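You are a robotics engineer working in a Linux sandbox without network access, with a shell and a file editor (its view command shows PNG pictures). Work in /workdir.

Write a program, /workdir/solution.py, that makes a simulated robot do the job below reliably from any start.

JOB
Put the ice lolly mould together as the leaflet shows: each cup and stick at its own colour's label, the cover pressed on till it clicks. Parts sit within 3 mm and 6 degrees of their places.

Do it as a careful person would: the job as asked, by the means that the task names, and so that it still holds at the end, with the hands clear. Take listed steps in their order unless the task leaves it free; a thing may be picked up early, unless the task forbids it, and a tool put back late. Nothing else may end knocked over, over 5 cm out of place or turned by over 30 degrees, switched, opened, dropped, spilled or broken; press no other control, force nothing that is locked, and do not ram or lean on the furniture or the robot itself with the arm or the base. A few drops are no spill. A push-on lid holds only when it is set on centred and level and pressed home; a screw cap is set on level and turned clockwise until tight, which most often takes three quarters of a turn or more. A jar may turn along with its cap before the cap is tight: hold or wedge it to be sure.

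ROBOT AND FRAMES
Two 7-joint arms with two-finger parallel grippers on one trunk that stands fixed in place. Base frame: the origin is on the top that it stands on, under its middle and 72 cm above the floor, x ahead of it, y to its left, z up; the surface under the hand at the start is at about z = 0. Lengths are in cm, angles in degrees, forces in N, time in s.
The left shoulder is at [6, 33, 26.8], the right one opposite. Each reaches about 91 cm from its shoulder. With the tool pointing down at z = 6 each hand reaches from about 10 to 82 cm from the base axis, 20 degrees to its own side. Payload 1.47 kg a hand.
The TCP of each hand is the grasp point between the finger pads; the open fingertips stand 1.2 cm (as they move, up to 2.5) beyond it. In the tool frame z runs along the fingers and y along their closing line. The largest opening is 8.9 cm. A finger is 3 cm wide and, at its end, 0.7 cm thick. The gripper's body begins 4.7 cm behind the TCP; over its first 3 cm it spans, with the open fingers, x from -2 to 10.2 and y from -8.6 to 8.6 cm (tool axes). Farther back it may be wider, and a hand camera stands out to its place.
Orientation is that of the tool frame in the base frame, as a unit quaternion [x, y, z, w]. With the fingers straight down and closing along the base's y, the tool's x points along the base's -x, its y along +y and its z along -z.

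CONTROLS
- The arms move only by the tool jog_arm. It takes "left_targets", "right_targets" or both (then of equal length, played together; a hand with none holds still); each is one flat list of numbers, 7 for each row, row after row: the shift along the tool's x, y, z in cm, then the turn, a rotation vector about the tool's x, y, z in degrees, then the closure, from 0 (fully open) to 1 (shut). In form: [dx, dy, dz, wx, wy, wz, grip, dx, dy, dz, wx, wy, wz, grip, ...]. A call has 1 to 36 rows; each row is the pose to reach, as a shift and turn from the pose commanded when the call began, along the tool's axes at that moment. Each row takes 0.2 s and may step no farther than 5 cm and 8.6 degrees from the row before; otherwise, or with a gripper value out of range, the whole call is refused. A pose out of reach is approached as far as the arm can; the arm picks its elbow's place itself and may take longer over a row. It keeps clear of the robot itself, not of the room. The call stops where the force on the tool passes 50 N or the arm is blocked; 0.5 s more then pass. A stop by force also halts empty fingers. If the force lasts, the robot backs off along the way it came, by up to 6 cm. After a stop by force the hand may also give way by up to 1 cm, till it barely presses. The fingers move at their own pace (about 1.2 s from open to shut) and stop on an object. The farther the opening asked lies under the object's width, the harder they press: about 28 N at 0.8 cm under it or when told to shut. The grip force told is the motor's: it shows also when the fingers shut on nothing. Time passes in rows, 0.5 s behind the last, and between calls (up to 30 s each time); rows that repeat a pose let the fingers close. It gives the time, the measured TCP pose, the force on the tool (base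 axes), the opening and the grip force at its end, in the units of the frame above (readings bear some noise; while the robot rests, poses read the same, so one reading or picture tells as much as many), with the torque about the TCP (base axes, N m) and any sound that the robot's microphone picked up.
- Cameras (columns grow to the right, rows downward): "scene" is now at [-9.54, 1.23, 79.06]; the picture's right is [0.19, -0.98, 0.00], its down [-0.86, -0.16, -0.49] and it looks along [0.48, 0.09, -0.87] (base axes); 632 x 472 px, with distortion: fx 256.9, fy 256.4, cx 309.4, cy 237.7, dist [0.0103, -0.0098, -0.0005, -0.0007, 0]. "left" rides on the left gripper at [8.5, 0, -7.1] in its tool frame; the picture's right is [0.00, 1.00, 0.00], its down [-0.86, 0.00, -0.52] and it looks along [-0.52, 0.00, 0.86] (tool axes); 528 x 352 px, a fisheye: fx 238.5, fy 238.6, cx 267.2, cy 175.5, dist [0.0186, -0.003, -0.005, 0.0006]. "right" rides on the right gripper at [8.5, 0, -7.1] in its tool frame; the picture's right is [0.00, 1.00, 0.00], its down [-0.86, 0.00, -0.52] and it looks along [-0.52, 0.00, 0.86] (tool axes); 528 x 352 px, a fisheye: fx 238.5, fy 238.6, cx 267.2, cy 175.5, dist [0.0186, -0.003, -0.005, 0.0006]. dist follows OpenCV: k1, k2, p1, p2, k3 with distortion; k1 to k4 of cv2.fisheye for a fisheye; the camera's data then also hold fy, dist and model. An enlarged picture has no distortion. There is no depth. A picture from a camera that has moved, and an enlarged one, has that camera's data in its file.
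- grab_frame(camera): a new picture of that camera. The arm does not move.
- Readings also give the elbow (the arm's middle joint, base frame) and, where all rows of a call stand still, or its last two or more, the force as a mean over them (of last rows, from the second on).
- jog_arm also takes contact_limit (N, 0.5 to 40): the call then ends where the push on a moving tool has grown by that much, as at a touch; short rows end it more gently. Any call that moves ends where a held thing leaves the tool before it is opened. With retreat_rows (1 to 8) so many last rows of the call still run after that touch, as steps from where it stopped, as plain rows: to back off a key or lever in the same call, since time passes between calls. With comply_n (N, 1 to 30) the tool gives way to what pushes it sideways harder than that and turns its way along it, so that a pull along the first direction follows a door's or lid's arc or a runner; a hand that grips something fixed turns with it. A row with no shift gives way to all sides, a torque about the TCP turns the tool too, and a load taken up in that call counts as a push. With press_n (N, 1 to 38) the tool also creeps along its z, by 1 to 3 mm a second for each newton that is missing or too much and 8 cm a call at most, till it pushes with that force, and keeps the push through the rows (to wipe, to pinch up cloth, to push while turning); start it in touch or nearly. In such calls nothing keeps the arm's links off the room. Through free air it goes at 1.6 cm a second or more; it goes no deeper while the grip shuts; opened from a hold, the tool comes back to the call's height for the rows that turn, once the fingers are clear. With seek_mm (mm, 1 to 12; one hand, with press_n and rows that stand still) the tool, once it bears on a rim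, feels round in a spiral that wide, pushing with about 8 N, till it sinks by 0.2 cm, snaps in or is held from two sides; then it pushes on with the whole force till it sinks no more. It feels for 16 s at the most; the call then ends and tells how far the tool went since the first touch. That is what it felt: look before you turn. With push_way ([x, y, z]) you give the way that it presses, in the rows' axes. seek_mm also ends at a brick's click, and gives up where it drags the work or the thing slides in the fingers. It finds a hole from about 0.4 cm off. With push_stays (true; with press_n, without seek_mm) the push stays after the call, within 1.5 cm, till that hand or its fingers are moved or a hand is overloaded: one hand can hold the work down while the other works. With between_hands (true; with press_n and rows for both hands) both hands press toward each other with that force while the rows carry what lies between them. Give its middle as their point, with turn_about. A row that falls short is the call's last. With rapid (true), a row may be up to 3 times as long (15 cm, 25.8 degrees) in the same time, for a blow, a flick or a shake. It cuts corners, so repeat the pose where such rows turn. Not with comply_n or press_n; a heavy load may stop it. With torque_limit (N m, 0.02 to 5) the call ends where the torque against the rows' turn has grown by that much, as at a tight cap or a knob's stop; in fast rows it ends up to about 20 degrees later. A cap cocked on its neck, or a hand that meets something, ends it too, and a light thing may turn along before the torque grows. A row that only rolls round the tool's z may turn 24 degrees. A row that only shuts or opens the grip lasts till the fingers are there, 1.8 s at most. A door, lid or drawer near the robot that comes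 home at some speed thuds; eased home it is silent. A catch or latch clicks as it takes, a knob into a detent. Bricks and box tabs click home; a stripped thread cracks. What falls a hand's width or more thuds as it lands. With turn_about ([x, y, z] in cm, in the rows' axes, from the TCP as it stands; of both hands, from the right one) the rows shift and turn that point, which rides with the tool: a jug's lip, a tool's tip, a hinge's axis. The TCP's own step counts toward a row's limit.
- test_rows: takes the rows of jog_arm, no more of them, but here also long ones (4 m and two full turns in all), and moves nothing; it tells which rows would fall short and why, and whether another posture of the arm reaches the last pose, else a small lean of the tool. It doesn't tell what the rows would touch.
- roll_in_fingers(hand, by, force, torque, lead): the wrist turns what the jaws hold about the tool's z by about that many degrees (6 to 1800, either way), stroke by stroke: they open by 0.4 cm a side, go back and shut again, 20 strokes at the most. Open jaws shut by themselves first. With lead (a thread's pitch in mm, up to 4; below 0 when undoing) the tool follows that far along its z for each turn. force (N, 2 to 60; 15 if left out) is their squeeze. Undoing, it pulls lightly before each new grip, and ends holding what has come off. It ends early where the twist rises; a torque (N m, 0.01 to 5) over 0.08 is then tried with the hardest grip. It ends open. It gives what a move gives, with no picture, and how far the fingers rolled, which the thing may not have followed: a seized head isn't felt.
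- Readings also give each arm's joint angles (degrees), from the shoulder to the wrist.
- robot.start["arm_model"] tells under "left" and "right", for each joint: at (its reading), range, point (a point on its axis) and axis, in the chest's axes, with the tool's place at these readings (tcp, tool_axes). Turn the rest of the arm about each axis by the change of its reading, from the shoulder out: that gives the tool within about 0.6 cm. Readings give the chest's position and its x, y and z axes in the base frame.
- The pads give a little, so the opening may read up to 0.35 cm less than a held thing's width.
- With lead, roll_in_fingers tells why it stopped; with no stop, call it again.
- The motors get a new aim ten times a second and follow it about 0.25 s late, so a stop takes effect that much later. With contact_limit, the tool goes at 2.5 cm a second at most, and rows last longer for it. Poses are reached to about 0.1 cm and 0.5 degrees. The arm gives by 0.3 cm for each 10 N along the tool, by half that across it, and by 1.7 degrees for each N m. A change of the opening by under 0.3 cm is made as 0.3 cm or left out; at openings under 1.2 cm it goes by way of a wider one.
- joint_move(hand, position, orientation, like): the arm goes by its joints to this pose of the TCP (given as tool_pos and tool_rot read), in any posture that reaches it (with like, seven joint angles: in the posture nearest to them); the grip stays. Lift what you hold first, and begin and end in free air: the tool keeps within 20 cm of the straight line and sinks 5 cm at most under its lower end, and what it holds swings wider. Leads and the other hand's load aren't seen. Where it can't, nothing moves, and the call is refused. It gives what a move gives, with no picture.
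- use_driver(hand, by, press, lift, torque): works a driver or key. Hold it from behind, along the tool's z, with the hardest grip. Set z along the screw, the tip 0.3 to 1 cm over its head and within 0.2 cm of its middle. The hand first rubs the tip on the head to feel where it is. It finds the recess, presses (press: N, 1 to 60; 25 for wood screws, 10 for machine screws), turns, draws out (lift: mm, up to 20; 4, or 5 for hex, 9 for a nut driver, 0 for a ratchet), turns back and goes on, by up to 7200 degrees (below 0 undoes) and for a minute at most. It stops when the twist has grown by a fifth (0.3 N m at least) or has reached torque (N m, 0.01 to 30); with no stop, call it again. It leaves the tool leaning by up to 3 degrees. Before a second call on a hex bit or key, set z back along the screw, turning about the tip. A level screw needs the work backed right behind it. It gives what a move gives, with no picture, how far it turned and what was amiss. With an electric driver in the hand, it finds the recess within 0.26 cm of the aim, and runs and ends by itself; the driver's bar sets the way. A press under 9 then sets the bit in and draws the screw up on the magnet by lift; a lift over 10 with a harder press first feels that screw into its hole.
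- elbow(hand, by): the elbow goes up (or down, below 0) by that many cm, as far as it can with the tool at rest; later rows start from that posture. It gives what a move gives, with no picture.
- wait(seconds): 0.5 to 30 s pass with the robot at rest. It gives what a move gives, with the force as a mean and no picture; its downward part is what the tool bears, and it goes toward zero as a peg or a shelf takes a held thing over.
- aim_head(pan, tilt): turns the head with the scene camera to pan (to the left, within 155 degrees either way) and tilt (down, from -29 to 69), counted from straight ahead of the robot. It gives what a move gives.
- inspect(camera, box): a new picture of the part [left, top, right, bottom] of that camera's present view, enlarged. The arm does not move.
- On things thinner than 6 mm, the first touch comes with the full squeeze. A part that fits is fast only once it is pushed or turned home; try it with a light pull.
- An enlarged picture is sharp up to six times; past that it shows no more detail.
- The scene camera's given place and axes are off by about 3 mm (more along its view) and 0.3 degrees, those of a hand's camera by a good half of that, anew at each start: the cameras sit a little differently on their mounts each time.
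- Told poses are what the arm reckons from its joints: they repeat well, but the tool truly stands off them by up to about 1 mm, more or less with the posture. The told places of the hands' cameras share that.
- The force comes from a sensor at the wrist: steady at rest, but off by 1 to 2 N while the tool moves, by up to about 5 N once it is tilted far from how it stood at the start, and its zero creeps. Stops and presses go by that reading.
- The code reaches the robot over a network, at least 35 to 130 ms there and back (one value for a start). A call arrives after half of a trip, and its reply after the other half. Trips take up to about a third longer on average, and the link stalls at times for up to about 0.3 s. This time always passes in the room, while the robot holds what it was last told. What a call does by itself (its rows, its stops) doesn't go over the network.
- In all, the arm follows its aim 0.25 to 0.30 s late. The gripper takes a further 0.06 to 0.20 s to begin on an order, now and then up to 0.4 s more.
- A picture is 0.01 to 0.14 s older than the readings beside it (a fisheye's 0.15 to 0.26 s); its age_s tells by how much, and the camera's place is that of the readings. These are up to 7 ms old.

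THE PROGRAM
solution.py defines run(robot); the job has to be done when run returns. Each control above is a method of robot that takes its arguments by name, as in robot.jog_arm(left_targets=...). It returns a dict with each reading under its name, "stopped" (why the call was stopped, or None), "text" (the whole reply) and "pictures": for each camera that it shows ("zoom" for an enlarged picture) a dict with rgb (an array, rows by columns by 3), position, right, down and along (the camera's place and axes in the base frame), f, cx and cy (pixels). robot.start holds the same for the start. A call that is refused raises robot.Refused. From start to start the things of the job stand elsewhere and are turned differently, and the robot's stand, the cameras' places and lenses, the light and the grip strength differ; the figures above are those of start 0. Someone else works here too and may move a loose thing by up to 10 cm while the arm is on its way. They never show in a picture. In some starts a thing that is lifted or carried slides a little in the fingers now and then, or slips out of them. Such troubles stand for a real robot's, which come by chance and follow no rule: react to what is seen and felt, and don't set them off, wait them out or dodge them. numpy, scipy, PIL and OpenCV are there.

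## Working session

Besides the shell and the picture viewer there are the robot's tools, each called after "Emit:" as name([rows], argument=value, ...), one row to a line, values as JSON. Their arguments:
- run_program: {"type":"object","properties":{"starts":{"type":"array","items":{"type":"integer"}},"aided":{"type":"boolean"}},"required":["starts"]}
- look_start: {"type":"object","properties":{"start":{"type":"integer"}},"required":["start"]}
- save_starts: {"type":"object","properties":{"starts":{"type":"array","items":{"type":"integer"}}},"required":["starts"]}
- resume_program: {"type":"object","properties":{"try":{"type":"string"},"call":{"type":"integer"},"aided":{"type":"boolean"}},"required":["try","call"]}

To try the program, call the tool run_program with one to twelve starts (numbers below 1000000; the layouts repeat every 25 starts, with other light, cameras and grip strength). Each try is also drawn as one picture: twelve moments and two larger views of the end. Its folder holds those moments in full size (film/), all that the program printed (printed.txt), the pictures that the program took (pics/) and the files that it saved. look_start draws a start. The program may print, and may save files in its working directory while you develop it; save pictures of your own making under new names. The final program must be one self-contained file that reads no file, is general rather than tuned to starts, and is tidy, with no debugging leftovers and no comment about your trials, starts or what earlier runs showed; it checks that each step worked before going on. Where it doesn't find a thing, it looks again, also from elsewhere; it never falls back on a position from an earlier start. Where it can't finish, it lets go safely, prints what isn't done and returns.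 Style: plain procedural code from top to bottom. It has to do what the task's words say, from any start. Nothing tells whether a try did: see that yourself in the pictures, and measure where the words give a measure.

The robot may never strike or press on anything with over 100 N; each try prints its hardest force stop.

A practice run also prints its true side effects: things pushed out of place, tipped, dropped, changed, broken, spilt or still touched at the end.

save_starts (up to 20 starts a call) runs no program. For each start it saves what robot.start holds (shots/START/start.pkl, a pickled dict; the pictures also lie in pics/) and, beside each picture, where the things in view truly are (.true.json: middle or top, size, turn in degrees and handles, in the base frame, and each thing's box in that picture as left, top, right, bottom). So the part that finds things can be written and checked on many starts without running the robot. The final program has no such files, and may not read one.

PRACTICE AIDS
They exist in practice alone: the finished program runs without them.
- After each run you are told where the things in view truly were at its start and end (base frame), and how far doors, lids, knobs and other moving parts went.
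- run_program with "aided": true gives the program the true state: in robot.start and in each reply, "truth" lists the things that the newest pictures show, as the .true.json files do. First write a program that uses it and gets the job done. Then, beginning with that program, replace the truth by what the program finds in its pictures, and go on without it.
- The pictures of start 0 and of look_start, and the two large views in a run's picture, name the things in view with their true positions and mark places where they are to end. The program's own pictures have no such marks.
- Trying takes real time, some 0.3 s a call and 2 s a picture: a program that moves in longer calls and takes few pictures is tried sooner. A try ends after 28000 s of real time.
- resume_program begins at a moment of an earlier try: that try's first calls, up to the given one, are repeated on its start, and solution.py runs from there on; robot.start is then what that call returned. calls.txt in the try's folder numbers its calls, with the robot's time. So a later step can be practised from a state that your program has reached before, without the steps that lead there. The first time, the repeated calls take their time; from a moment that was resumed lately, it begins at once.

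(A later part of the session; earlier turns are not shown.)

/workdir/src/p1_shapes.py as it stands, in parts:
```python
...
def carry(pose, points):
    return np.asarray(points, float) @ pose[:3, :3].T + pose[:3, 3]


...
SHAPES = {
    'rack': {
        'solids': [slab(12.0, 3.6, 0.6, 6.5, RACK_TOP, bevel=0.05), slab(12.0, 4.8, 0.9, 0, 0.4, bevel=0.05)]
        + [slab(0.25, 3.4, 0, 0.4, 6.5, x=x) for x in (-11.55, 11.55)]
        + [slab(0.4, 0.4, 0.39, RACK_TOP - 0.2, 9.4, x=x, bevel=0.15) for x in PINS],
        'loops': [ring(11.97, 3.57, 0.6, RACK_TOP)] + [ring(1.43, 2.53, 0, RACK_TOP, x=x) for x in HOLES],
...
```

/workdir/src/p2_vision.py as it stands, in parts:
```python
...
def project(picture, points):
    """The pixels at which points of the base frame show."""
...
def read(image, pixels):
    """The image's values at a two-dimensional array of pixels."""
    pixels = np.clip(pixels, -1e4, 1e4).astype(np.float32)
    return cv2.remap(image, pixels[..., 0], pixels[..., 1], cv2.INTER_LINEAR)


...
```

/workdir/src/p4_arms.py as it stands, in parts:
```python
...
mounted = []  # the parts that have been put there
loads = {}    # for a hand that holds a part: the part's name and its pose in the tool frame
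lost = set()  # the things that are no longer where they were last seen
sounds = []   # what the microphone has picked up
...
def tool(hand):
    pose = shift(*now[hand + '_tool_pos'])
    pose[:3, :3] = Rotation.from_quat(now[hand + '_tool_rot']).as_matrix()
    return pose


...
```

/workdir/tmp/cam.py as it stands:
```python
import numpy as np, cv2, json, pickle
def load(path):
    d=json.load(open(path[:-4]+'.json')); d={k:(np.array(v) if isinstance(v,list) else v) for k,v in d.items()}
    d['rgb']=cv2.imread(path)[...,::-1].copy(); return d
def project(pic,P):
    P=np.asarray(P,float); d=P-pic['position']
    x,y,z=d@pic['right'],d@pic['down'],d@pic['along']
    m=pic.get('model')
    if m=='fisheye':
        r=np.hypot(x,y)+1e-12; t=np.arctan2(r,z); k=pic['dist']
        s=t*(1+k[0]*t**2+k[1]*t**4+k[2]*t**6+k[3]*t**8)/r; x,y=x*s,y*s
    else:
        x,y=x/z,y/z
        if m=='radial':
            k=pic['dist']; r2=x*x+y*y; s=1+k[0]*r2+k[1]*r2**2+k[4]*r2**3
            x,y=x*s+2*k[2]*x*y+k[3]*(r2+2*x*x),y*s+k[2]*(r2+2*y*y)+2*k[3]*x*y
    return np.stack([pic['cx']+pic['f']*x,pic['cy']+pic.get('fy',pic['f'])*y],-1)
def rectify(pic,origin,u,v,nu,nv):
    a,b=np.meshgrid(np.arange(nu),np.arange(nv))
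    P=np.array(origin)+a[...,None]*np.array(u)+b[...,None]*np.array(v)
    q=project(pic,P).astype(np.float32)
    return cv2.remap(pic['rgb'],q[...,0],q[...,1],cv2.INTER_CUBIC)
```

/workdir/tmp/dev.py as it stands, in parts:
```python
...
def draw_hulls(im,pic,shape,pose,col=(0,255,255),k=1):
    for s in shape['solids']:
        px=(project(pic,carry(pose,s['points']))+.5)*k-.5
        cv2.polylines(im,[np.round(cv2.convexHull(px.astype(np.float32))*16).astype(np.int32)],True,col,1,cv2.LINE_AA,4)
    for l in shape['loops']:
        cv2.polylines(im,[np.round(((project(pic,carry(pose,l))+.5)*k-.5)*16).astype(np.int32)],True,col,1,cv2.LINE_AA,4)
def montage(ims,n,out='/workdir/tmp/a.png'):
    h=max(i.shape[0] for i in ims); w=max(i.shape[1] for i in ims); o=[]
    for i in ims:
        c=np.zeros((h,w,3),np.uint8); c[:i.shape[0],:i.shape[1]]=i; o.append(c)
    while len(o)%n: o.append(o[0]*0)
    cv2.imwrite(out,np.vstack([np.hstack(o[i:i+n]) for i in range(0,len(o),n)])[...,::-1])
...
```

```bash
cd /workdir && cat tmp/wrap.py; wc -l runs/010_start0/log.txt; sed -n 150,290p runs/010_start0/log.txt | cut -c1-220
```

```text
# ================= development wrapper =================
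import pickle, time, traceback, builtins
_log = open('log.txt', 'w'); _frames = open('frames.pkl', 'wb'); _S = {'n': 0, 'pic': 0, 'truth': {}, 'last': None}
def _say(*a): builtins.print(*a, file=_log, flush=True)
def print(*a): builtins.print(f"[{_S['n']}]", *a); _say('##', *a)
def _true(items):
    out = {}
    for t in items or []:
        w = t['name'].split(); kind = w[-1]
        name = (w[0] + ' ' + kind) if kind in ('cup', 'stick') else 'wood stand' if kind == 'stand' else kind
        out[name] = shift(*t['centre']) @ turn(z=t['yaw']) @ turn(y=-t['tilt']) @ shift(z=-t['size'][2] / 2)
        if t['tilt'] == 0: out[name][2, 3] = t['foot_top_z'][0]
    return out
def _d(p): return 'None' if p is None else f'({p[0,3]:.2f} {p[1,3]:.2f} {p[2,3]:.2f} yaw {heading(p[:3,0]):.1f} tilt {slope(p[:3,2]):.1f})'
def _err(name, pose):
    t = _S['truth'].get(name)
    if t is None or pose is None: return ''
    e = (pose @ shift(z=4.2))[:3, 3] - (t @ shift(z=4.2))[:3, 3] if kind_of(name) in ('cup', 'stick') else pose[:3, 3] - t[:3, 3]
    return f'err {e[0]:.2f} {e[1]:.2f} {e[2]:.2f} ang {apart(nearest_way_round(pose, t), t)[1]:.1f} truetilt {slope(t[:3,2]):.0f}'
_call = call
def call(control, **arguments):
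    _S['n'] += 1; t0 = time.time(); r = _call(control, **arguments)
    if 'truth' in r and control in ('grab_frame', 'inspect'): _S['truth'] = _true(r['truth'])
    hand = arguments.get('hand') or ('left' if 'left_targets' in arguments else 'right' if 'right_targets' in arguments else None)
    if hand:
        extra = ''
        if control == 'joint_move': extra = f"dq {np.abs(joints(hand) - arguments['like']).max():.0f}"
        if 'contact_limit' in arguments: extra = 'guarded'
        _say(f"{_S['n']} t{now['time_s']:.0f} {control} {hand} {_d(tool(hand))} w {width(hand)} F {now[hand + '_wrist_force']} q {joints(hand).round().astype(int).tolist()} {extra}",
             (r['stopped'] or '')[:110], [l for l in r['text'].splitlines() if l.startswith('heard')] or '')
    return r
_take = take_picture
def take_picture(camera, centre=None, radius=0.0):
    p = _take(camera, centre, radius); _S['pic'] += 1
    _say(f"{_S['n']} picture #{_S['pic']} {camera} {'zoom' if centre is not None else 'wide'} f {p['f']:.0f}")
    q = {k: v for k, v in p.items() if k != 'rgb'}; q['png'] = cv2.imencode('.png', p['rgb'])[1]
    pickle.dump({'n': _S['n'], 'camera': camera, 'picture': q, 'things': things, 'loads': loads, 'mounted': mounted, 'places': places, 'lost': lost, 'sounds': sounds,
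                 'now': {k: v for k, v in now.items() if k not in ('pictures',)}, 'truth': _S['truth'],
                 'rig': {k: v for k, v in rig.items() if k not in ('robot', 'lenses')}}, _frames); _frames.flush()
    return p
_locate = locate
def locate(picture, name):
    t0 = time.time(); _S['in'] = 1; pose, share = _locate(picture, name); _S['in'] = 0
    if share > 0.3 or name in _S['truth']: _say(f'      locate {name} {_d(pose)} share {share:.2f} {_err(name, pose)} {time.time() - t0:.1f}s')
    return pose, share
_refit = refit
def refit(picture, name, pose, reach):
    new, share = _refit(picture, name, pose, reach)
    if not _S.get('in'): _say(f'      refit {name} {_d(new)} share {share:.2f} moved {apart(new, pose)[0]:.2f} {apart(new, pose)[1]:.1f} {_err(name, new)}')
    return new, share
_fit = fit
def fit(picture, shape, pose, frame, spread, colour=None, others=(), reach=0.6):
    new, share = _fit(picture, shape, pose, frame, spread, colour, others, reach)
    if spread[0] != 3:
        step = inverse(pose) @ new
        _say(f'      fit {colour} {_d(new)} share {share:.2f} step {step[:3,3].round(2)} {turn_of(step).round(1)}', _err(_S.get('name'), new))
    return new, share
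def _wrap(fn):
    f = globals()[fn]
    def g(*a):
        if fn == 'mount': _S['name'] = a[0]
        _say(f'--- {fn}', *[x for x in a if isinstance(x, str)]); return f(*a)
    globals()[fn] = g
for _f in ('mount', 'pick_up', 'hand_over', 'put_in', 'set_down', 'survey', 'press_cover', 'check_place', 'find_places', 'check_grip'): _wrap(_f)
_run = run
def run(robot):
    t0 = time.time(); _S['truth'] = _true(robot.start.get('truth'))
    pickle.dump(robot.start, open('start.pkl', 'wb'))
    try: _run(robot)
    except Exception: print(traceback.format_exc())
    _say('places', {k: v[0, 3] for k, v in places.items()})
    print('mounted', len(mounted), 'pictures', _S['pic'], 'real', round(time.time() - t0), 'sim', now['time_s'])
493 runs/010_start0/log.txt
--- check_grip left
      fit green (42.38 18.31 14.44 yaw 164.5 tilt 0.3) share 0.98 step [ 0.13 -0.1  -0.04] [-0.  -0.4 -0.2] err 0.09 0.09 -0.16 ang 0.6 truetilt 0
      fit green (42.37 18.31 14.44 yaw 164.4 tilt 0.3) share 0.98 step [ 0.13 -0.09  0.76] [-0.1 -0.4 -0.2] err 0.09 0.09 -0.16 ang 0.6 truetilt 0
      locate rack (40.11 9.47 0.03 yaw -15.2 tilt 0.0) share 0.93 err 0.31 0.17 0.03 ang 0.2 truetilt 0 0.5s
73 t123 jog_arm left (37.94 9.92 23.28 yaw -14.8 tilt 179.4) w 5.47 F [-0.8, 0.2, 0.1] q [26, -15, 9, 132, 2, 63, 19]   
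74 t127 jog_arm left (38.02 9.86 17.55 yaw -15.3 tilt 179.5) w 5.47 F [-1.0, -0.2, -0.5] q [26, -11, 10, 137, 2, 53, 20] guarded  
75 picture #20 left zoom f 459
--- check_grip left
      fit green (37.92 10.03 8.97 yaw 164.6 tilt 0.6) share 0.88 step [-0.01 -0.03  0.08] [-0.2 -0.2 -0. ] err 0.15 0.10 -0.03 ang 0.7 truetilt 0
      fit green (37.92 10.03 8.97 yaw 164.5 tilt 0.6) share 0.88 step [-0.01 -0.02  0.88] [-0.2 -0.2 -0. ] err 0.15 0.10 -0.03 ang 0.7 truetilt 0
      refit rack (40.04 9.43 0.07 yaw -15.2 tilt 0.0) share 0.99 moved 0.08 0.0 err 0.24 0.13 0.07 ang 0.3 truetilt 0
76 t128 jog_arm left (37.89 9.96 17.64 yaw -15.2 tilt 179.2) w 5.47 F [-0.8, 0.3, -0.6] q [26, -12, 10, 138, 2, 53, 20]   
77 t135 jog_arm left (37.86 9.89 9.36 yaw -15.2 tilt 179.2) w 5.47 F [-0.7, 0.3, 0.4] q [26, -2, 11, 144, -1, 37, 22] guarded stopped in row 29 (left hand): the force on the tool changed by as much as was asked; the comm
78 t136 jog_arm left (37.86 9.91 9.36 yaw -15.2 tilt 179.0) w 7.42 F [-0.8, 0.1, 0.1] q [26, -2, 11, 144, 0, 37, 21]   
79 t138 jog_arm left (37.80 9.88 16.31 yaw -15.2 tilt 179.0) w 7.42 F [-0.9, -0.3, -0.4] q [26, -10, 10, 140, 2, 50, 19]   
80 picture #21 left zoom f 328
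--- check_place green cup
      refit rack (40.19 9.34 0.17 yaw -15.2 tilt 0.0) share 0.98 moved 0.20 0.0 err 0.29 0.04 0.17 ang 0.2 truetilt 0
      fit green (37.99 10.00 0.82 yaw -15.4 tilt 0.5) share 0.94 step [ 0.    0.05 -0.15] [ 0.2 -0.4 -0.2] err 0.26 -0.00 0.02 ang 0.6 truetilt 0
--- mount orange cup
--- pick_up orange cup
81 t141 joint_move left (41.55 33.08 19.59 yaw -6.3 tilt 178.8) w 7.42 F [-0.6, -0.4, -0.1] q [-4, -21, 5, 143, 1, 57, -7] dq 0  
82 t143 joint_move left (31.66 51.22 22.16 yaw 2.6 tilt 179.6) w 7.42 F [-0.4, -0.1, -0.3] q [-35, -31, 0, 146, 0, 64, -32] dq 0  
83 t145 jog_arm left (31.53 51.34 22.14 yaw 2.6 tilt 179.7) w 7.42 F [-0.5, -0.1, -0.3] q [-35, -31, 0, 146, 0, 64, -33]   
84 picture #22 left wide f 238
      locate orange cup (30.99 51.42 -0.04 yaw 3.0 tilt 0.0) share 0.96 err 0.19 0.12 -0.04 ang 0.0 truetilt 0 0.2s
85 t147 jog_arm left (31.01 51.27 13.02 yaw 3.1 tilt 179.6) w 7.42 F [-0.6, 0.2, -0.2] q [-35, -23, -2, 157, -1, 47, -33]   
86 picture #23 left wide f 238
      refit orange cup (31.01 51.44 -0.08 yaw 3.6 tilt 0.0) share 1.00 moved 0.04 0.6 err 0.21 0.13 -0.08 ang 0.6 truetilt 0
87 t148 jog_arm left (31.01 51.44 13.02 yaw 3.4 tilt 179.7) w 7.42 F [-1.1, -0.4, -0.2] q [-35, -23, -2, 157, -1, 46, -32]   
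88 t150 jog_arm left (31.02 51.47 8.61 yaw 3.3 tilt 179.8) w 7.42 F [-0.5, 0.3, 0.1] q [-35, -16, -2, 160, -1, 36, -33] guarded  
89 t152 jog_arm left (31.02 51.48 8.61 yaw 3.8 tilt 179.8) w 5.47 F [-0.8, 0.1, 0.0] q [-35, -16, -2, 160, -1, 36, -32]   
90 t154 jog_arm left (31.07 51.38 23.23 yaw 3.8 tilt 179.8) w 5.47 F [-0.3, 0.1, -0.5] q [-35, -32, -1, 145, 0, 66, -32]   
--- put_in left
91 t156 joint_move left (40.86 37.37 23.54 yaw -5.4 tilt 179.7) w 5.47 F [-0.9, -0.1, -0.2] q [-7, -24, 0, 139, 0, 64, -12] dq 0  
92 t158 joint_move left (42.50 18.06 23.21 yaw -15.3 tilt 179.9) w 5.47 F [-0.4, 0.0, -0.3] q [21, -14, 1, 131, 0, 63, 7] dq 1  
93 picture #24 left wide f 238
--- check_grip left
      fit orange (42.36 18.26 14.45 yaw -15.5 tilt 0.5) share 0.98 step [-0.17  0.18 -0.07] [0.1 0.4 0. ] err 0.09 0.03 -0.15 ang 0.7 truetilt 0
      fit orange (42.36 18.26 14.45 yaw -15.5 tilt 0.5) share 0.98 step [-0.17  0.18  0.73] [ 0.1  0.4 -0. ] err 0.08 0.03 -0.15 ang 0.7 truetilt 0
      locate rack (40.15 9.54 0.10 yaw -15.2 tilt 0.1) share 0.90 err 0.25 0.24 0.10 ang 0.2 truetilt 0 0.5s
94 t161 jog_arm left (33.68 11.23 23.25 yaw -14.7 tilt 179.4) w 5.47 F [-0.9, 0.0, 0.0] q [27, -24, 10, 139, 5, 64, 19]   
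95 t164 jog_arm left (33.56 11.16 17.78 yaw -15.2 tilt 179.1) w 5.47 F [-0.9, 0.1, -0.5] q [27, -20, 11, 146, 5, 54, 19] guarded  
96 picture #25 left zoom f 460
--- check_grip left
      fit orange (33.54 11.28 9.10 yaw -15.3 tilt 0.3) share 0.97 step [ 0.02 -0.01  0.08] [ 0. -0.  0.] err 0.12 0.08 -0.10 ang 0.7 truetilt 1
      fit orange (33.54 11.28 9.10 yaw -15.3 tilt 0.4) share 0.95 step [ 0.01 -0.01  0.88] [ 0.  -0.1  0. ] err 0.12 0.08 -0.10 ang 0.7 truetilt 1
      refit rack (40.10 9.35 0.14 yaw -15.3 tilt 0.1) share 1.00 moved 0.20 0.2 err 0.20 0.05 0.14 ang 0.3 truetilt 0
97 t165 jog_arm left (33.48 11.05 17.62 yaw -15.2 tilt 179.4) w 5.47 F [-0.6, 0.2, -0.2] q [27, -20, 11, 146, 5, 54, 19]   
98 t171 jog_arm left (33.53 11.03 9.47 yaw -15.1 tilt 179.1) w 5.47 F [-0.8, -0.3, -0.4] q [26, -10, 13, 152, 3, 37, 21] guarded  
99 t172 jog_arm left (33.61 11.06 9.46 yaw -15.1 tilt 179.1) w 7.42 F [-0.8, -0.2, -0.2] q [26, -10, 13, 152, 3, 37, 21]   
100 t174 jog_arm left (33.58 11.02 16.32 yaw -15.1 tilt 179.0) w 7.42 F [-0.5, -0.2, -0.5] q [26, -19, 12, 147, 5, 50, 20]   
101 picture #26 left zoom f 330
--- check_place orange cup
      refit rack (40.21 9.32 0.13 yaw -15.4 tilt 0.1) share 1.00 moved 0.11 0.1 err 0.21 0.02 0.13 ang 0.4 truetilt 0
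      fit orange (33.58 11.13 0.72 yaw -15.2 tilt 0.7) share 0.86 step [ 0.03 -0.01 -0.21] [-0.1 -0.6  0.2] err 0.13 0.04 -0.08 ang 0.7 truetilt 0
--- mount cover
--- pick_up cover
102 t180 joint_move left (16.87 12.51 16.43 yaw -91.1 tilt 179.6) w 7.42 F [-0.9, -0.5, -0.1] q [61, -48, 1, 166, 1, 62, -30] dq 1  
103 t181 jog_arm left (16.91 12.49 16.45 yaw -91.0 tilt 179.7) w 7.42 F [-0.9, -0.4, -0.1] q [61, -48, 1, 166, 1, 62, -30]   
104 picture #27 left wide f 238
      locate cover (16.54 15.54 -0.01 yaw -91.1 tilt 0.0) share 0.91 err 0.14 -0.06 -0.01 ang 0.1 truetilt 0 0.4s
105 t182 jog_arm left (16.45 12.55 13.02 yaw -91.0 tilt 179.5) w 7.42 F [-0.4, 0.0, -0.1] q [61, -44, 2, 170, 2, 55, -30]   
106 picture #28 left wide f 238
      refit cover (16.54 15.51 -0.03 yaw -91.0 tilt 0.0) share 0.86 moved 0.03 0.1 err 0.14 -0.09 -0.03 ang 0.0 truetilt 0
107 t183 jog_arm left (16.47 12.48 13.01 yaw -91.0 tilt 179.9) w 7.42 F [-0.4, -0.1, -0.1] q [61, -45, 2, 170, 2, 54, -29]   
108 t188 jog_arm left (16.48 12.56 2.93 yaw -91.0 tilt 179.8) w 7.42 F [-0.5, -0.4, -0.3] q [61, -20, 3, 177, 2, 23, -29] guarded  
109 t190 jog_arm left (16.48 12.57 2.94 yaw -91.0 tilt 179.9) w 5.6 F [-0.6, 0.0, -0.1] q [61, -20, 3, 177, 2, 23, -29]   
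110 t192 jog_arm left (16.46 12.48 17.44 yaw -91.0 tilt 179.9) w 5.6 F [-0.3, -0.5, -1.4] q [61, -50, 2, 165, 2, 64, -30]   
--- put_in left
111 t194 joint_move left (24.51 6.24 19.67 yaw -143.2 tilt 179.8) w 5.6 F [-0.7, 0.0, -1.0] q [54, -27, 2, 148, 1, 59, -89] dq 0  
112 t196 joint_move left (35.06 1.46 17.45 yaw 164.7 tilt 179.7) w 5.6 F [-0.4, -0.2, -1.4] q [49, -4, -2, 131, 0, 53, -148] dq 2  
113 picture #29 left wide f 238
--- check_grip left
      fit None (37.99 0.70 14.48 yaw 164.5 tilt 0.2) share 0.87 step [-0.06 -0.05 -0.02] [-0.  -0.1 -0.2] err -0.01 -0.00 0.08 ang 0.5 truetilt 0
      fit None (37.99 0.70 14.48 yaw 164.5 tilt 0.2) share 0.87 step [-0.06 -0.05  0.78] [-0.  -0.1 -0.2] err -0.01 -0.00 0.08 ang 0.5 truetilt 0
      locate rack (39.91 9.25 -0.04 yaw -15.9 tilt 0.0) share 0.92 err -0.09 -0.05 -0.04 ang 0.9 truetilt 0 0.5s
114 t198 jog_arm left (36.98 9.99 17.49 yaw 164.3 tilt 179.6) w 5.6 F [-0.6, -0.5, -1.4] q [44, -12, -7, 139, -2, 54, -158]   
115 t200 jog_arm left (36.96 10.00 13.58 yaw 164.3 tilt 179.8) w 5.6 F [-0.4, -0.1, -1.3] q [44, -8, -7, 142, -2, 46, -158] guarded  
116 t204 jog_arm left (37.02 10.02 10.56 yaw 164.3 tilt 179.7) w 5.6 F [-0.5, -0.6, 0.3] q [44, -5, -7, 144, -1, 40, -159] guarded stopped in row 13 (left hand): the force on the tool changed by as much as was asked; the
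117 t205 jog_arm left (37.02 10.02 10.56 yaw 164.3 tilt 179.7) w 7.65 F [-0.7, -0.6, -0.1] q [44, -5, -7, 144, -1, 40, -159]   
118 t206 jog_arm left (37.03 10.07 16.16 yaw 164.3 tilt 179.6) w 7.65 F [-0.3, -0.3, -0.6] q [43, -11, -6, 141, -2, 50, -158]   
--- press_cover left
119 t208 jog_arm left (37.06 10.06 16.20 yaw 164.3 tilt 179.7) w 0.0 F [-0.3, -0.6, -0.5] q [43, -11, -6, 141, -2, 50, -158]   
120 t209 jog_arm left (39.89 9.29 14.28 yaw 164.3 tilt 179.9) w 0.0 F [-0.9, -0.2, -0.5] q [43, -4, -8, 136, -1, 47, -160]   
121 t212 jog_arm left (39.92 9.22 11.51 yaw 164.3 tilt 179.8) w 0.0 F [-0.4, 0.0, 1.0] q [42, -1, -7, 138, 0, 42, -161] guarded stopped in row 11 (left hand): the force on the tool changed by as much as was asked; the co
122 t213 jog_arm left (39.97 9.19 11.49 yaw 164.3 tilt 179.8) w 0.0 F [-1.5, 0.7, 5.8] q [42, -1, -7, 138, 0, 42, -161]   
123 t214 jog_arm left (39.99 9.19 11.48 yaw 164.3 tilt 179.8) w 0.0 F [-2.2, 2.6, 10.2] q [42, 0, -7, 138, 0, 42, -161]   
124 t215 jog_arm left (39.98 9.18 11.38 yaw 164.1 tilt 179.7) w 0.0 F [-3.2, 2.5, 12.2] q [42, 0, -7, 138, 0, 42, -161]   ['heard: snap']
125 t216 jog_arm left (39.93 9.18 16.31 yaw 164.3 tilt 179.7) w 0.0 F [-0.2, -0.4, -0.5] q [42, -6, -7, 135, -1, 51, -160]   
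126 picture #30 left zoom f 223
--- check_place cover
      refit rack (39.91 9.28 0.06 yaw -15.5 tilt 0.0) share 0.95 moved 0.10 0.3 err -0.09 0.08 0.06 ang 0.5 truetilt 0
      fit None (40.02 9.20 7.08 yaw -15.5 tilt 0.7) share 0.83 step [ 0.12 -0.04  0.02] [-0.7 -0.3  0. ] err 0.02 0.00 0.08 ang 0.9 truetilt 0
--- mount yellow stick
--- pick_up yellow stick
127 t220 joint_move left (46.94 -1.46 20.95 yaw 174.5 tilt 179.1) w 0.0 F [-0.7, -0.4, -0.3] q [44, 13, -4, 104, 0, 63, -145] dq 1  
128 t221 joint_move left (49.93 -11.96 22.70 yaw -175.6 tilt 180.0) w 0.0 F [-0.4, -0.2, -0.5] q [47, 32, -2, 72, 1, 75, -131] dq 0  
129 t224 jog_arm left (49.92 -11.93 22.83 yaw -175.6 tilt 180.0) w 3.01 F [-0.8, -0.3, -0.3] q [47, 32, -2, 72, 1, 75, -131]   
130 picture #31 left wide f 238
      locate yellow stick (49.19 -11.73 0.57 yaw 93.5 tilt 0.0) share 1.00 err -0.01 -0.13 -0.03 ang 1.5 truetilt 0 0.3s
131 t226 jog_arm left (49.20 -11.79 13.15 yaw -176.7 tilt 179.8) w 3.01 F [-0.2, -0.4, -0.3] q [46, 35, 0, 84, 0, 61, -131]   
132 picture #32 left wide f 238
      refit yellow stick (49.34 -11.65 0.56 yaw 94.3 tilt 0.0) share 1.00 moved 0.17 0.9 err 0.14 -0.05 -0.04 ang 0.7 truetilt 0
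133 t226 jog_arm left (49.28 -11.63 13.16 yaw -175.5 tilt 179.5) w 3.01 F [-0.5, -0.3, -0.6] q [46, 34, 0, 85, 1, 60, -130]   
134 t229 jog_arm left (49.39 -11.65 9.30 yaw -175.5 tilt 179.6) w 3.01 F [-0.2, -0.4, -0.4] q [46, 37, 0, 87, 0, 56, -129] guarded  
135 t230 jog_arm left (49.40 -11.65 9.29 yaw -175.5 tilt 179.6) w 0.99 F [-0.3, -0.5, -0.5] q [46, 37, 0, 87, 0, 56, -129]   
136 t232 jog_arm left (49.43 -11.63 23.17 yaw -175.5 tilt 179.6) w 0.99 F [-0.6, -0.5, -0.7] q [45, 31, 1, 74, -1, 75, -129]   
--- put_in left
137 t235 joint_move left (48.60 7.04 23.26 yaw -105.4 tilt 179.6) w 0.99 F [-0.6, 0.3, -0.5] q [35, 6, -4, 109, 0, 65, -74] dq 1  
138 picture #33 left wide f 238
--- check_grip left
      fit yellow (48.87 7.74 14.90 yaw 164.4 tilt 10.2) share 0.74 step [-0.07 -0.8   0.36] [-10.1  -0.1  -0. ] err 0.17 0.12 0.33 ang 10.2 truetilt 0
      fit yellow (48.87 7.74 14.88 yaw 164.4 tilt 10.1) share 0.74 step [-0.07 -0.8   1.15] [-10.1  -0.1  -0.1] err 0.17 0.13 0.32 ang 10.1 truetilt 0
      locate rack (40.11 9.25 0.09 yaw -15.6 tilt 0.0) share 0.89 err 0.11 0.05 0.09 ang 0.4 truetilt 0 0.5s
139 t236 jog_arm left (46.90 7.99 22.82 yaw -105.6 tilt 170.1) w 0.99 F [-1.0, -0.3, -0.5] q [32, 0, -5, 117, 11, 61, -84]   
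140 t239 jog_arm left (46.92 8.14 18.41 yaw -105.6 tilt 170.1) w 0.99 F [-0.9, -0.6, -0.8] q [32, 3, -5, 122, 12, 54, -85] guarded  
141 picture #34 left zoom f 396
--- check_grip left
      fit yellow (46.55 6.44 9.89 yaw 165.0 tilt 10.0) share 0.82 step [-0.04  0.97 -0.16] [9.9 0.2 0.8] err -0.03 -0.13 0.02 ang 14.1 truetilt 10
      fit yellow (46.55 6.44 9.89 yaw 165.0 tilt 10.0) share 0.80 step [-0.04  0.83  0.63] [9.9 0.2 0.8] err -0.03 -0.13 0.02 ang 14.1 truetilt 10
      refit rack (40.17 9.08 0.10 yaw -15.6 tilt 0.1) share 0.86 moved 0.18 0.1 err 0.17 -0.12 0.10 ang 0.4 truetilt 0
142 t240 jog_arm left (46.74 7.50 18.70 yaw -106.0 tilt 179.5) w 0.99 F [-0.4, -0.4, -0.9] q [35, 5, -3, 118, 0, 57, -74]   
143 t245 jog_arm left (46.81 7.44 12.45 yaw -106.0 tilt 179.5) w 0.99 F [-1.1, -0.4, 0.0] q [35, 10, -3, 123, 0, 48, -74] guarded stopped in row 22 (left hand): the force on the tool changed by as much as was asked; the 
144 t247 jog_arm left (46.81 7.44 12.45 yaw -106.1 tilt 179.5) w 3.01 F [-1.0, -0.5, -0.4] q [35, 10, -3, 123, 0, 48, -74]   
145 t248 jog_arm left (46.85 7.46 16.95 yaw -106.1 tilt 179.4) w 3.01 F [-0.2, -0.4, -0.8] q [34, 6, -2, 119, 0, 55, -74]   
146 picture #35 left zoom f 282
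--- check_place yellow stick
      refit rack (40.10 9.16 0.01 yaw -15.8 tilt 0.1) share 0.73 moved 0.14 0.2 err 0.10 -0.04 0.01 ang 0.2 truetilt 0
      fit yellow (46.82 7.38 3.50 yaw -16.2 tilt 0.2) share 1.00 step [ 0.05  0.13 -0.26] [-0.3 -0.1 -0.4] err 0.02 0.10 -0.30 ang 0.3 truetilt 0
--- mount purple stick
--- pick_up purple stick
147 t251 joint_move left (51.33 -7.54 20.71 yaw -142.5 tilt 170.2) w 3.01 F [-0.2, -0.4, -0.5] q [45, 24, 0, 90, -10, 62, -94] dq 1  
148 t253 joint_move left (50.08 -21.93 23.06 yaw -176.1 tilt 159.9) w 3.01 F [0.1, -0.2, -0.8] q [54, 42, 5, 61, -23, 69, -112] dq 4  
149 t255 jog_arm left (49.96 -22.09 23.09 yaw -176.1 tilt 159.9) w 3.01 F [-0.1, -0.4, -0.9] q [54, 42, 5, 60, -23, 69, -112]   
150 picture #36 left wide f 238
      locate purple stick (50.01 -21.67 0.57 yaw 94.0 tilt 0.0) share 0.98 err 0.01 -0.07 -0.03 ang 1.0 truetilt 0 0.2s
151 t257 jog_arm left (49.39 -21.68 13.57 yaw -175.8 tilt 159.9) w 3.01 F [-0.4, -0.6, -0.5] q [55, 43, 2, 74, -24, 55, -107]   
152 picture #37 left wide f 238
      refit purple stick (50.34 -21.59 0.52 yaw 94.6 tilt 0.0) share 1.00 moved 0.34 0.7 err 0.34 0.01 -0.08 ang 0.4 truetilt 0
153 t258 jog_arm left (49.71 -21.65 13.57 yaw -175.3 tilt 160.0) w 3.01 F [0.1, -0.2, -0.8] q [54, 44, 2, 73, -23, 55, -107]   
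```

```bash
cd /workdir && sed -n 290,360p runs/010_start0/log.txt | cut -c1-240; cat tmp/dev.py; cat tmp/m.py
```

```text
153 t258 jog_arm left (49.71 -21.65 13.57 yaw -175.3 tilt 160.0) w 3.01 F [0.1, -0.2, -0.8] q [54, 44, 2, 73, -23, 55, -107]   
154 t260 jog_arm left (49.68 -21.70 9.44 yaw -175.5 tilt 160.0) w 3.01 F [-0.5, -0.1, -0.7] q [55, 47, 2, 74, -24, 52, -106] guarded  
155 t262 jog_arm left (49.67 -21.68 9.46 yaw -175.5 tilt 160.0) w 0.99 F [-0.5, -0.3, -0.8] q [55, 47, 2, 74, -25, 52, -106]   
156 t264 jog_arm left (49.67 -21.63 23.49 yaw -175.5 tilt 160.0) w 0.99 F [-0.1, -0.4, -1.4] q [54, 41, 5, 62, -22, 70, -112]   
--- put_in left
157 t266 joint_move left (48.59 6.02 23.44 yaw -106.0 tilt 159.9) w 0.99 F [-0.3, -0.8, -0.9] q [41, 13, -1, 100, -18, 77, -60] dq 0  
158 picture #38 left wide f 238
--- check_grip left
      fit purple (48.74 6.27 14.07 yaw 164.6 tilt 4.9) share 0.62 step [-0.12  0.42 -0.44] [5.  0.3 0.4] err 0.12 0.22 -0.55 ang 4.9 truetilt 0
      fit purple (48.79 6.43 14.05 yaw 164.6 tilt 3.7) share 0.64 step [-0.13  0.52  0.3 ] [3.8 0.3 0.4] err 0.14 0.30 -0.55 ang 3.7 truetilt 0
      locate rack (40.20 9.00 0.02 yaw -16.0 tilt 0.1) share 0.77 err 0.20 -0.20 0.02 ang 0.1 truetilt 0 0.8s
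159 t269 jog_arm left (42.02 7.34 23.78 yaw -106.9 tilt 156.0) w 0.99 F [-0.3, -0.7, -1.2] q [44, 4, 2, 112, -21, 79, -54]   
160 t271 jog_arm left (42.10 7.29 19.36 yaw -106.8 tilt 156.0) w 0.99 F [-0.3, -1.0, -0.9] q [44, 6, 2, 116, -22, 72, -52] guarded  
161 picture #39 left zoom f 385
--- check_grip left
      fit purple (42.18 7.47 9.97 yaw 163.8 tilt 6.7) share 0.72 step [ 0.01  0.9  -0.06] [ 6.9 -0.3 -0.1] err 0.11 0.04 -0.66 ang 7.9 truetilt 4
      fit purple (42.19 7.49 9.96 yaw 163.8 tilt 6.6) share 0.72 step [0.01 1.19 0.67] [ 6.8 -0.3 -0.1] err 0.11 0.06 -0.67 ang 7.8 truetilt 4
      refit rack (40.18 9.20 -0.07 yaw -15.7 tilt 0.2) share 0.86 moved 0.22 0.3 err 0.18 0.00 -0.07 ang 0.3 truetilt 0
162 t272 jog_arm left (42.00 7.34 19.33 yaw -106.2 tilt 149.1) w 0.99 F [0.4, -0.6, -0.9] q [46, 9, 3, 113, -26, 78, -47]   
163 t274 jog_arm left (42.03 7.38 17.53 yaw -106.4 tilt 149.2) w 0.99 F [0.4, -1.0, 0.3] q [45, 10, 3, 114, -27, 75, -46] guarded stopped in row 8 (left hand): the force on the tool changed by as much as was asked; the commanded pose now li
## Trying again: the purple stick stopped 4.5 cm short of its place.
164 t276 jog_arm left (41.94 7.33 23.88 yaw -106.4 tilt 149.2) w 0.99 F [-0.1, -0.9, -0.7] q [45, 7, 4, 109, -26, 84, -50]   
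--- mount purple stick
--- put_in left
165 t278 joint_move left (48.32 5.36 23.81 yaw -106.4 tilt 149.2) w 0.99 F [-0.1, -0.7, -0.9] q [43, 18, 2, 94, -27, 85, -54] dq 2  
166 picture #40 left wide f 238
--- check_grip left
      fit purple (48.76 6.63 14.50 yaw 164.2 tilt 0.3) share 0.55 step [-0.04 -0.04 -0.01] [-0.2 -0.   0. ] err 0.09 0.13 -0.61 ang 11.2 truetilt 11
      fit purple (48.77 6.68 14.49 yaw 164.2 tilt 0.5) share 0.53 step [-0.04  0.31  0.67] [-0.4 -0.  -0. ] err 0.10 0.17 -0.62 ang 11.2 truetilt 11
      locate rack (40.23 9.09 -0.03 yaw -16.2 tilt 0.2) share 0.79 err 0.13 -0.11 -0.03 ang 0.3 truetilt 0 0.8s
167 t281 jog_arm left (42.03 7.26 23.79 yaw -106.3 tilt 149.2) w 0.99 F [0.2, -0.7, -0.8] q [45, 7, 4, 109, -26, 84, -50]   
168 t283 jog_arm left (41.97 7.15 19.31 yaw -106.8 tilt 149.2) w 0.99 F [0.3, -0.8, -1.0] q [44, 9, 5, 113, -27, 77, -47] guarded  
169 picture #41 left zoom f 369
--- check_grip left
      fit purple (42.36 8.20 10.00 yaw 163.5 tilt 1.0) share 0.72 step [0.04 0.22 0.01] [ 1.2 -0.2 -0.1] err 0.01 -0.01 -0.61 ang 11.1 truetilt 11
      fit purple (42.37 8.22 10.00 yaw 163.6 tilt 0.9) share 0.72 step [0.04 0.6  0.69] [ 1.1 -0.2 -0.1] err 0.01 0.01 -0.61 ang 11.1 truetilt 11
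      refit rack (40.20 9.12 0.02 yaw -15.9 tilt 0.2) share 0.80 moved 0.08 0.3 err 0.10 -0.08 0.02 ang 0.3 truetilt 0
170 t284 jog_arm left (41.94 7.27 19.30 yaw -106.3 tilt 148.2) w 0.99 F [0.0, -0.8, -1.1] q [44, 10, 5, 113, -27, 78, -46]   
171 t287 jog_arm left (41.98 7.23 17.49 yaw -106.3 tilt 148.2) w 0.99 F [-0.1, -1.0, -0.4] q [44, 11, 5, 114, -28, 76, -45] guarded stopped in row 8 (left hand): the force on the tool changed by as much as was asked; the commanded pose now 
## Trying again: the purple stick stopped 4.5 cm short of its place.
172 t288 jog_arm left (41.90 7.25 23.79 yaw -106.3 tilt 148.2) w 0.99 F [-0.1, -0.5, -0.7] q [44, 7, 5, 109, -27, 84, -49]   
--- mount purple stick
--- put_in left
173 t290 joint_move left (48.32 5.31 23.82 yaw -106.3 tilt 148.2) w 0.99 F [0.0, -0.7, -0.7] q [42, 18, 4, 94, -28, 86, -53] dq 1  
174 picture #42 left wide f 238
--- check_grip left
      fit purple (48.80 6.61 14.56 yaw 164.1 tilt 0.7) share 0.59 step [-0.03 -0.1   0.03] [-0.7  0.   0. ] err 0.11 0.08 -0.65 ang 12.0 truetilt 12
      fit purple (48.82 6.71 14.55 yaw 164.1 tilt 1.2) share 0.64 step [-0.02  0.22  0.69] [-1.1 -0.   0. ] err 0.12 0.15 -0.66 ang 12.1 truetilt 12
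      locate rack (40.33 9.11 0.03 yaw -16.2 tilt 0.3) share 0.79 err 0.13 -0.19 0.03 ang 0.3 truetilt 0 0.8s
175 t293 jog_arm left (42.06 7.24 23.72 yaw -106.4 tilt 148.8) w 0.99 F [0.6, -0.2, -0.5] q [43, 7, 6, 109, -26, 84, -50]   
176 t295 jog_arm left (42.07 7.23 19.31 yaw -106.2 tilt 149.1) w 0.99 F [0.0, -0.8, -0.3] q [43, 9, 6, 113, -27, 77, -47] guarded  
177 picture #43 left zoom f 360
--- check_grip left
      fit purple (42.50 8.34 10.04 yaw 163.8 tilt 0.5) share 0.70 step [0.02 0.15 0.02] [ 0.8 -0.2 -0.2] err 0.04 0.09 -0.57 ang 11.1 truetilt 11
      fit purple (42.51 8.37 10.03 yaw 163.8 tilt 0.3) share 0.70 step [0.02 0.52 0.71] [ 0.6 -0.2 -0.2] err 0.05 0.12 -0.58 ang 11.0 truetilt 11
      refit rack (40.35 9.12 0.04 yaw -16.0 tilt 0.3) share 0.79 moved 0.03 0.1 err 0.15 -0.18 0.04 ang 0.3 truetilt 0
178 t296 jog_arm left (42.05 7.21 19.31 yaw -106.1 tilt 148.6) w 0.99 F [0.1, -0.8, -0.5] q [43, 9, 6, 113, -28, 78, -46]   
179 t298 jog_arm left (42.10 7.23 17.46 yaw -106.1 tilt 148.6) w 0.99 F [0.0, -0.6, -0.5] q [43, 11, 6, 114, -28, 75, -45] guarded stopped in row 8 (left hand): the force on the tool changed by as much as was asked; the commanded pose now l
## Trying again: the purple stick stopped 4.4 cm short of its place.
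180 t300 jog_arm left (42.03 7.25 23.77 yaw -106.2 tilt 148.7) w 0.99 F [0.2, -1.0, -0.6] q [43, 7, 7, 109, -27, 84, -49]   
--- mount purple stick
--- put_in left
181 t301 joint_move left (48.48 5.40 23.75 yaw -106.0 tilt 148.3) w 0.99 F [-0.2, 0.1, -0.8] q [41, 18, 5, 94, -29, 86, -53] dq 2  
182 picture #44 left wide f 238
--- check_grip left
      fit purple (49.01 6.63 14.51 yaw 164.2 tilt 0.6) share 0.63 step [-0.04 -0.02  0.02] [-0.2  0.1  0.2] err 0.10 0.12 -0.60 ang 11.7 truetilt 12
      fit purple (49.04 6.73 14.49 yaw 164.1 tilt 0.9) share 0.64 step [-0.03  0.3   0.68] [-0.6  0.1  0.1] err 0.12 0.19 -0.62 ang 11.8 truetilt 12
      locate rack (40.54 9.20 0.03 yaw -16.2 tilt 0.3) share 0.78 err 0.24 -0.20 0.03 ang 0.4 truetilt 0 0.8s
183 t303 jog_arm left (42.19 7.34 23.80 yaw -106.2 tilt 149.1) w 0.99 F [-0.1, 0.0, -0.6] q [42, 7, 7, 109, -26, 84, -50]   
184 t306 jog_arm left (42.20 7.27 19.25 yaw -106.8 tilt 148.8) w 0.99 F [0.3, -0.7, -0.5] q [42, 9, 7, 113, -28, 77, -47] guarded  
185 picture #45 left zoom f 358
import sys,json,pickle,glob,time,os
sys.path.insert(0,'/workdir/tmp')
for f in sorted(glob.glob('/workdir/src/p[0-9]*.py')): exec(compile(open(f).read(),f,'exec'))
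from cam import load, rectify
def truth_things(s):
    T={}
    for c in ['scene','left','right']:
        for t in json.load(open(f'/workdir/shots/{s}/pics/000_{c}.true.json'))['things']: T[t['name']]=t
    return true_poses(T.values())
def true_poses(things):
    out={}
    for t in things:
        w=t['name'].split(); kind=w[-1]; name=(w[0]+' '+kind) if kind in('cup','stick') else 'wood stand' if kind=='stand' else kind
        out[name]=shift(*t['centre'])@turn(z=t['yaw'])@turn(y=-t['tilt'])@shift(z=-t['size'][2]/2)
        if t['tilt']==0: out[name][2,3]=t['foot_top_z'][0]
    return out
def start_of(s): return pickle.load(open(f'/workdir/shots/{s}/start.pkl','rb'))
def draw_hulls(im,pic,shape,pose,col=(0,255,255),k=1):
    for s in shape['solids']:
        px=(project(pic,carry(pose,s['points']))+.5)*k-.5
        cv2.polylines(im,[np.round(cv2.convexHull(px.astype(np.float32))*16).astype(np.int32)],True,col,1,cv2.LINE_AA,4)
    for l in shape['loops']:
        cv2.polylines(im,[np.round(((project(pic,carry(pose,l))+.5)*k-.5)*16).astype(np.int32)],True,col,1,cv2.LINE_AA,4)
def montage(ims,n,out='/workdir/tmp/a.png'):
    h=max(i.shape[0] for i in ims); w=max(i.shape[1] for i in ims); o=[]
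    for i in ims:
        c=np.zeros((h,w,3),np.uint8); c[:i.shape[0],:i.shape[1]]=i; o.append(c)
    while len(o)%n: o.append(o[0]*0)
    cv2.imwrite(out,np.vstack([np.hstack(o[i:i+n]) for i in range(0,len(o),n)])[...,::-1])
def show_fit(pic,shape,pose,colour=None,others=(),k=1):
    im=cv2.resize(pic['rgb'],None,fx=k,fy=k,interpolation=cv2.INTER_CUBIC)
    pts,out=edge_points(pic,shape,pose,others)
    if len(pts)==0: return im
    px=project(pic,carry(pose,pts)); n=project(pic,carry(pose,pts+.01*out))-px; n/=np.linalg.norm(n,axis=1,keepdims=True)
    off,cl=edge_offsets(pic,px,n,3,colour)
    for p,o,c,nn in zip(px,off,cl,n):
        col=(0,255,255) if abs(o)<1.5 and c>.3 else (255,0,0) if c>.3 else (0,0,255)
        cv2.circle(im,tuple(np.round(((p+.5)*k-.5)*16).astype(int)),16,col,-1,cv2.LINE_AA,4)
    return im
def tool_of(pic):
    R=np.stack([pic['right'],pic['down'],pic['along']],1); C=np.array([[0,1,0],[-.8557,0,-.5175],[-.5175,0,.8557]]).T
    T=np.eye(4); T[:3,:3]=R@C.T; T[:3,3]=pic['position']-T[:3,:3]@[8.5,0,-7.1]; return T
def desc(p): return f'{np.round(p[:3,3],2)} yaw {heading(p[:3,0]):.2f} tilt {slope(p[:3,2]):.2f}'
import sys,cv2,numpy as np
out=sys.argv[1]; n=int(sys.argv[2]); fs=sys.argv[3:]
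ims=[cv2.imread(f) for f in fs]
h=max(i.shape[0] for i in ims); w=max(i.shape[1] for i in ims)
o=[]
for f,i in zip(fs,ims):
    c=np.zeros((h,w,3),np.uint8); c[:i.shape[0],:i.shape[1]]=i
    cv2.putText(c,f.split('/')[-1][:-4],(3,14),0,0.5,(255,255,0),1); o.append(c)
while len(o)%n: o.append(o[0]*0)
cv2.imwrite(out,np.vstack([np.hstack(o[i:i+n]) for i in range(0,len(o),n)]))
```

```bash
cd /workdir && cat >> tmp/dev.py <<'EOF'
def frames(run):
    out=[]; f=open(glob.glob(f'/workdir/runs/{run}*/frames.pkl')[0],'rb')
    while True:
        try: d=pickle.load(f)
        except Exception: break
        d['picture']['rgb']=cv2.imdecode(d['picture'].pop('png'),1); out.append(d)
    return out
def restore(d):
    for g,k in ((things,'things'),(loads,'loads'),(places,'places'),(now,'now'),(rig,'rig')):
        g.clear(); g.update(d[k])
    mounted[:]=d['mounted']; lost.clear(); lost.update(d['lost']); sounds[:]=d['sounds']
    return d['picture']
EOF
cat > tmp/a1.py <<'EOF'
exec(open('/workdir/tmp/dev.py').read())
F=frames('010')
ims=[]
for k in (33,34,38,39):
    d=F[k-1]; p=restore(d); name,held=loads['left']
    im=p['rgb'].copy()
    c=project(p,carry(tool('left')@held,[0,0,5])).astype(int); r=110 if p.get('model')!='fisheye' else 70
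    K=int(round(660/(2*r)))
    im=cv2.resize(im,None,fx=K,fy=K,interpolation=cv2.INTER_CUBIC); im2=im.copy()
    draw_hulls(im2,p,SHAPES['stick'],d['truth'][name],k=K)
    for i in (im,im2): ims.append(i[max(0,(c[1]-r)*K):(c[1]+r)*K,max(0,(c[0]-r)*K):(c[0]+r)*K])
montage(ims[:4],2,'tmp/a.png'); montage(ims[4:],2,'tmp/b.png')
EOF
python tmp/a1.py
```

```text
(no output)
```

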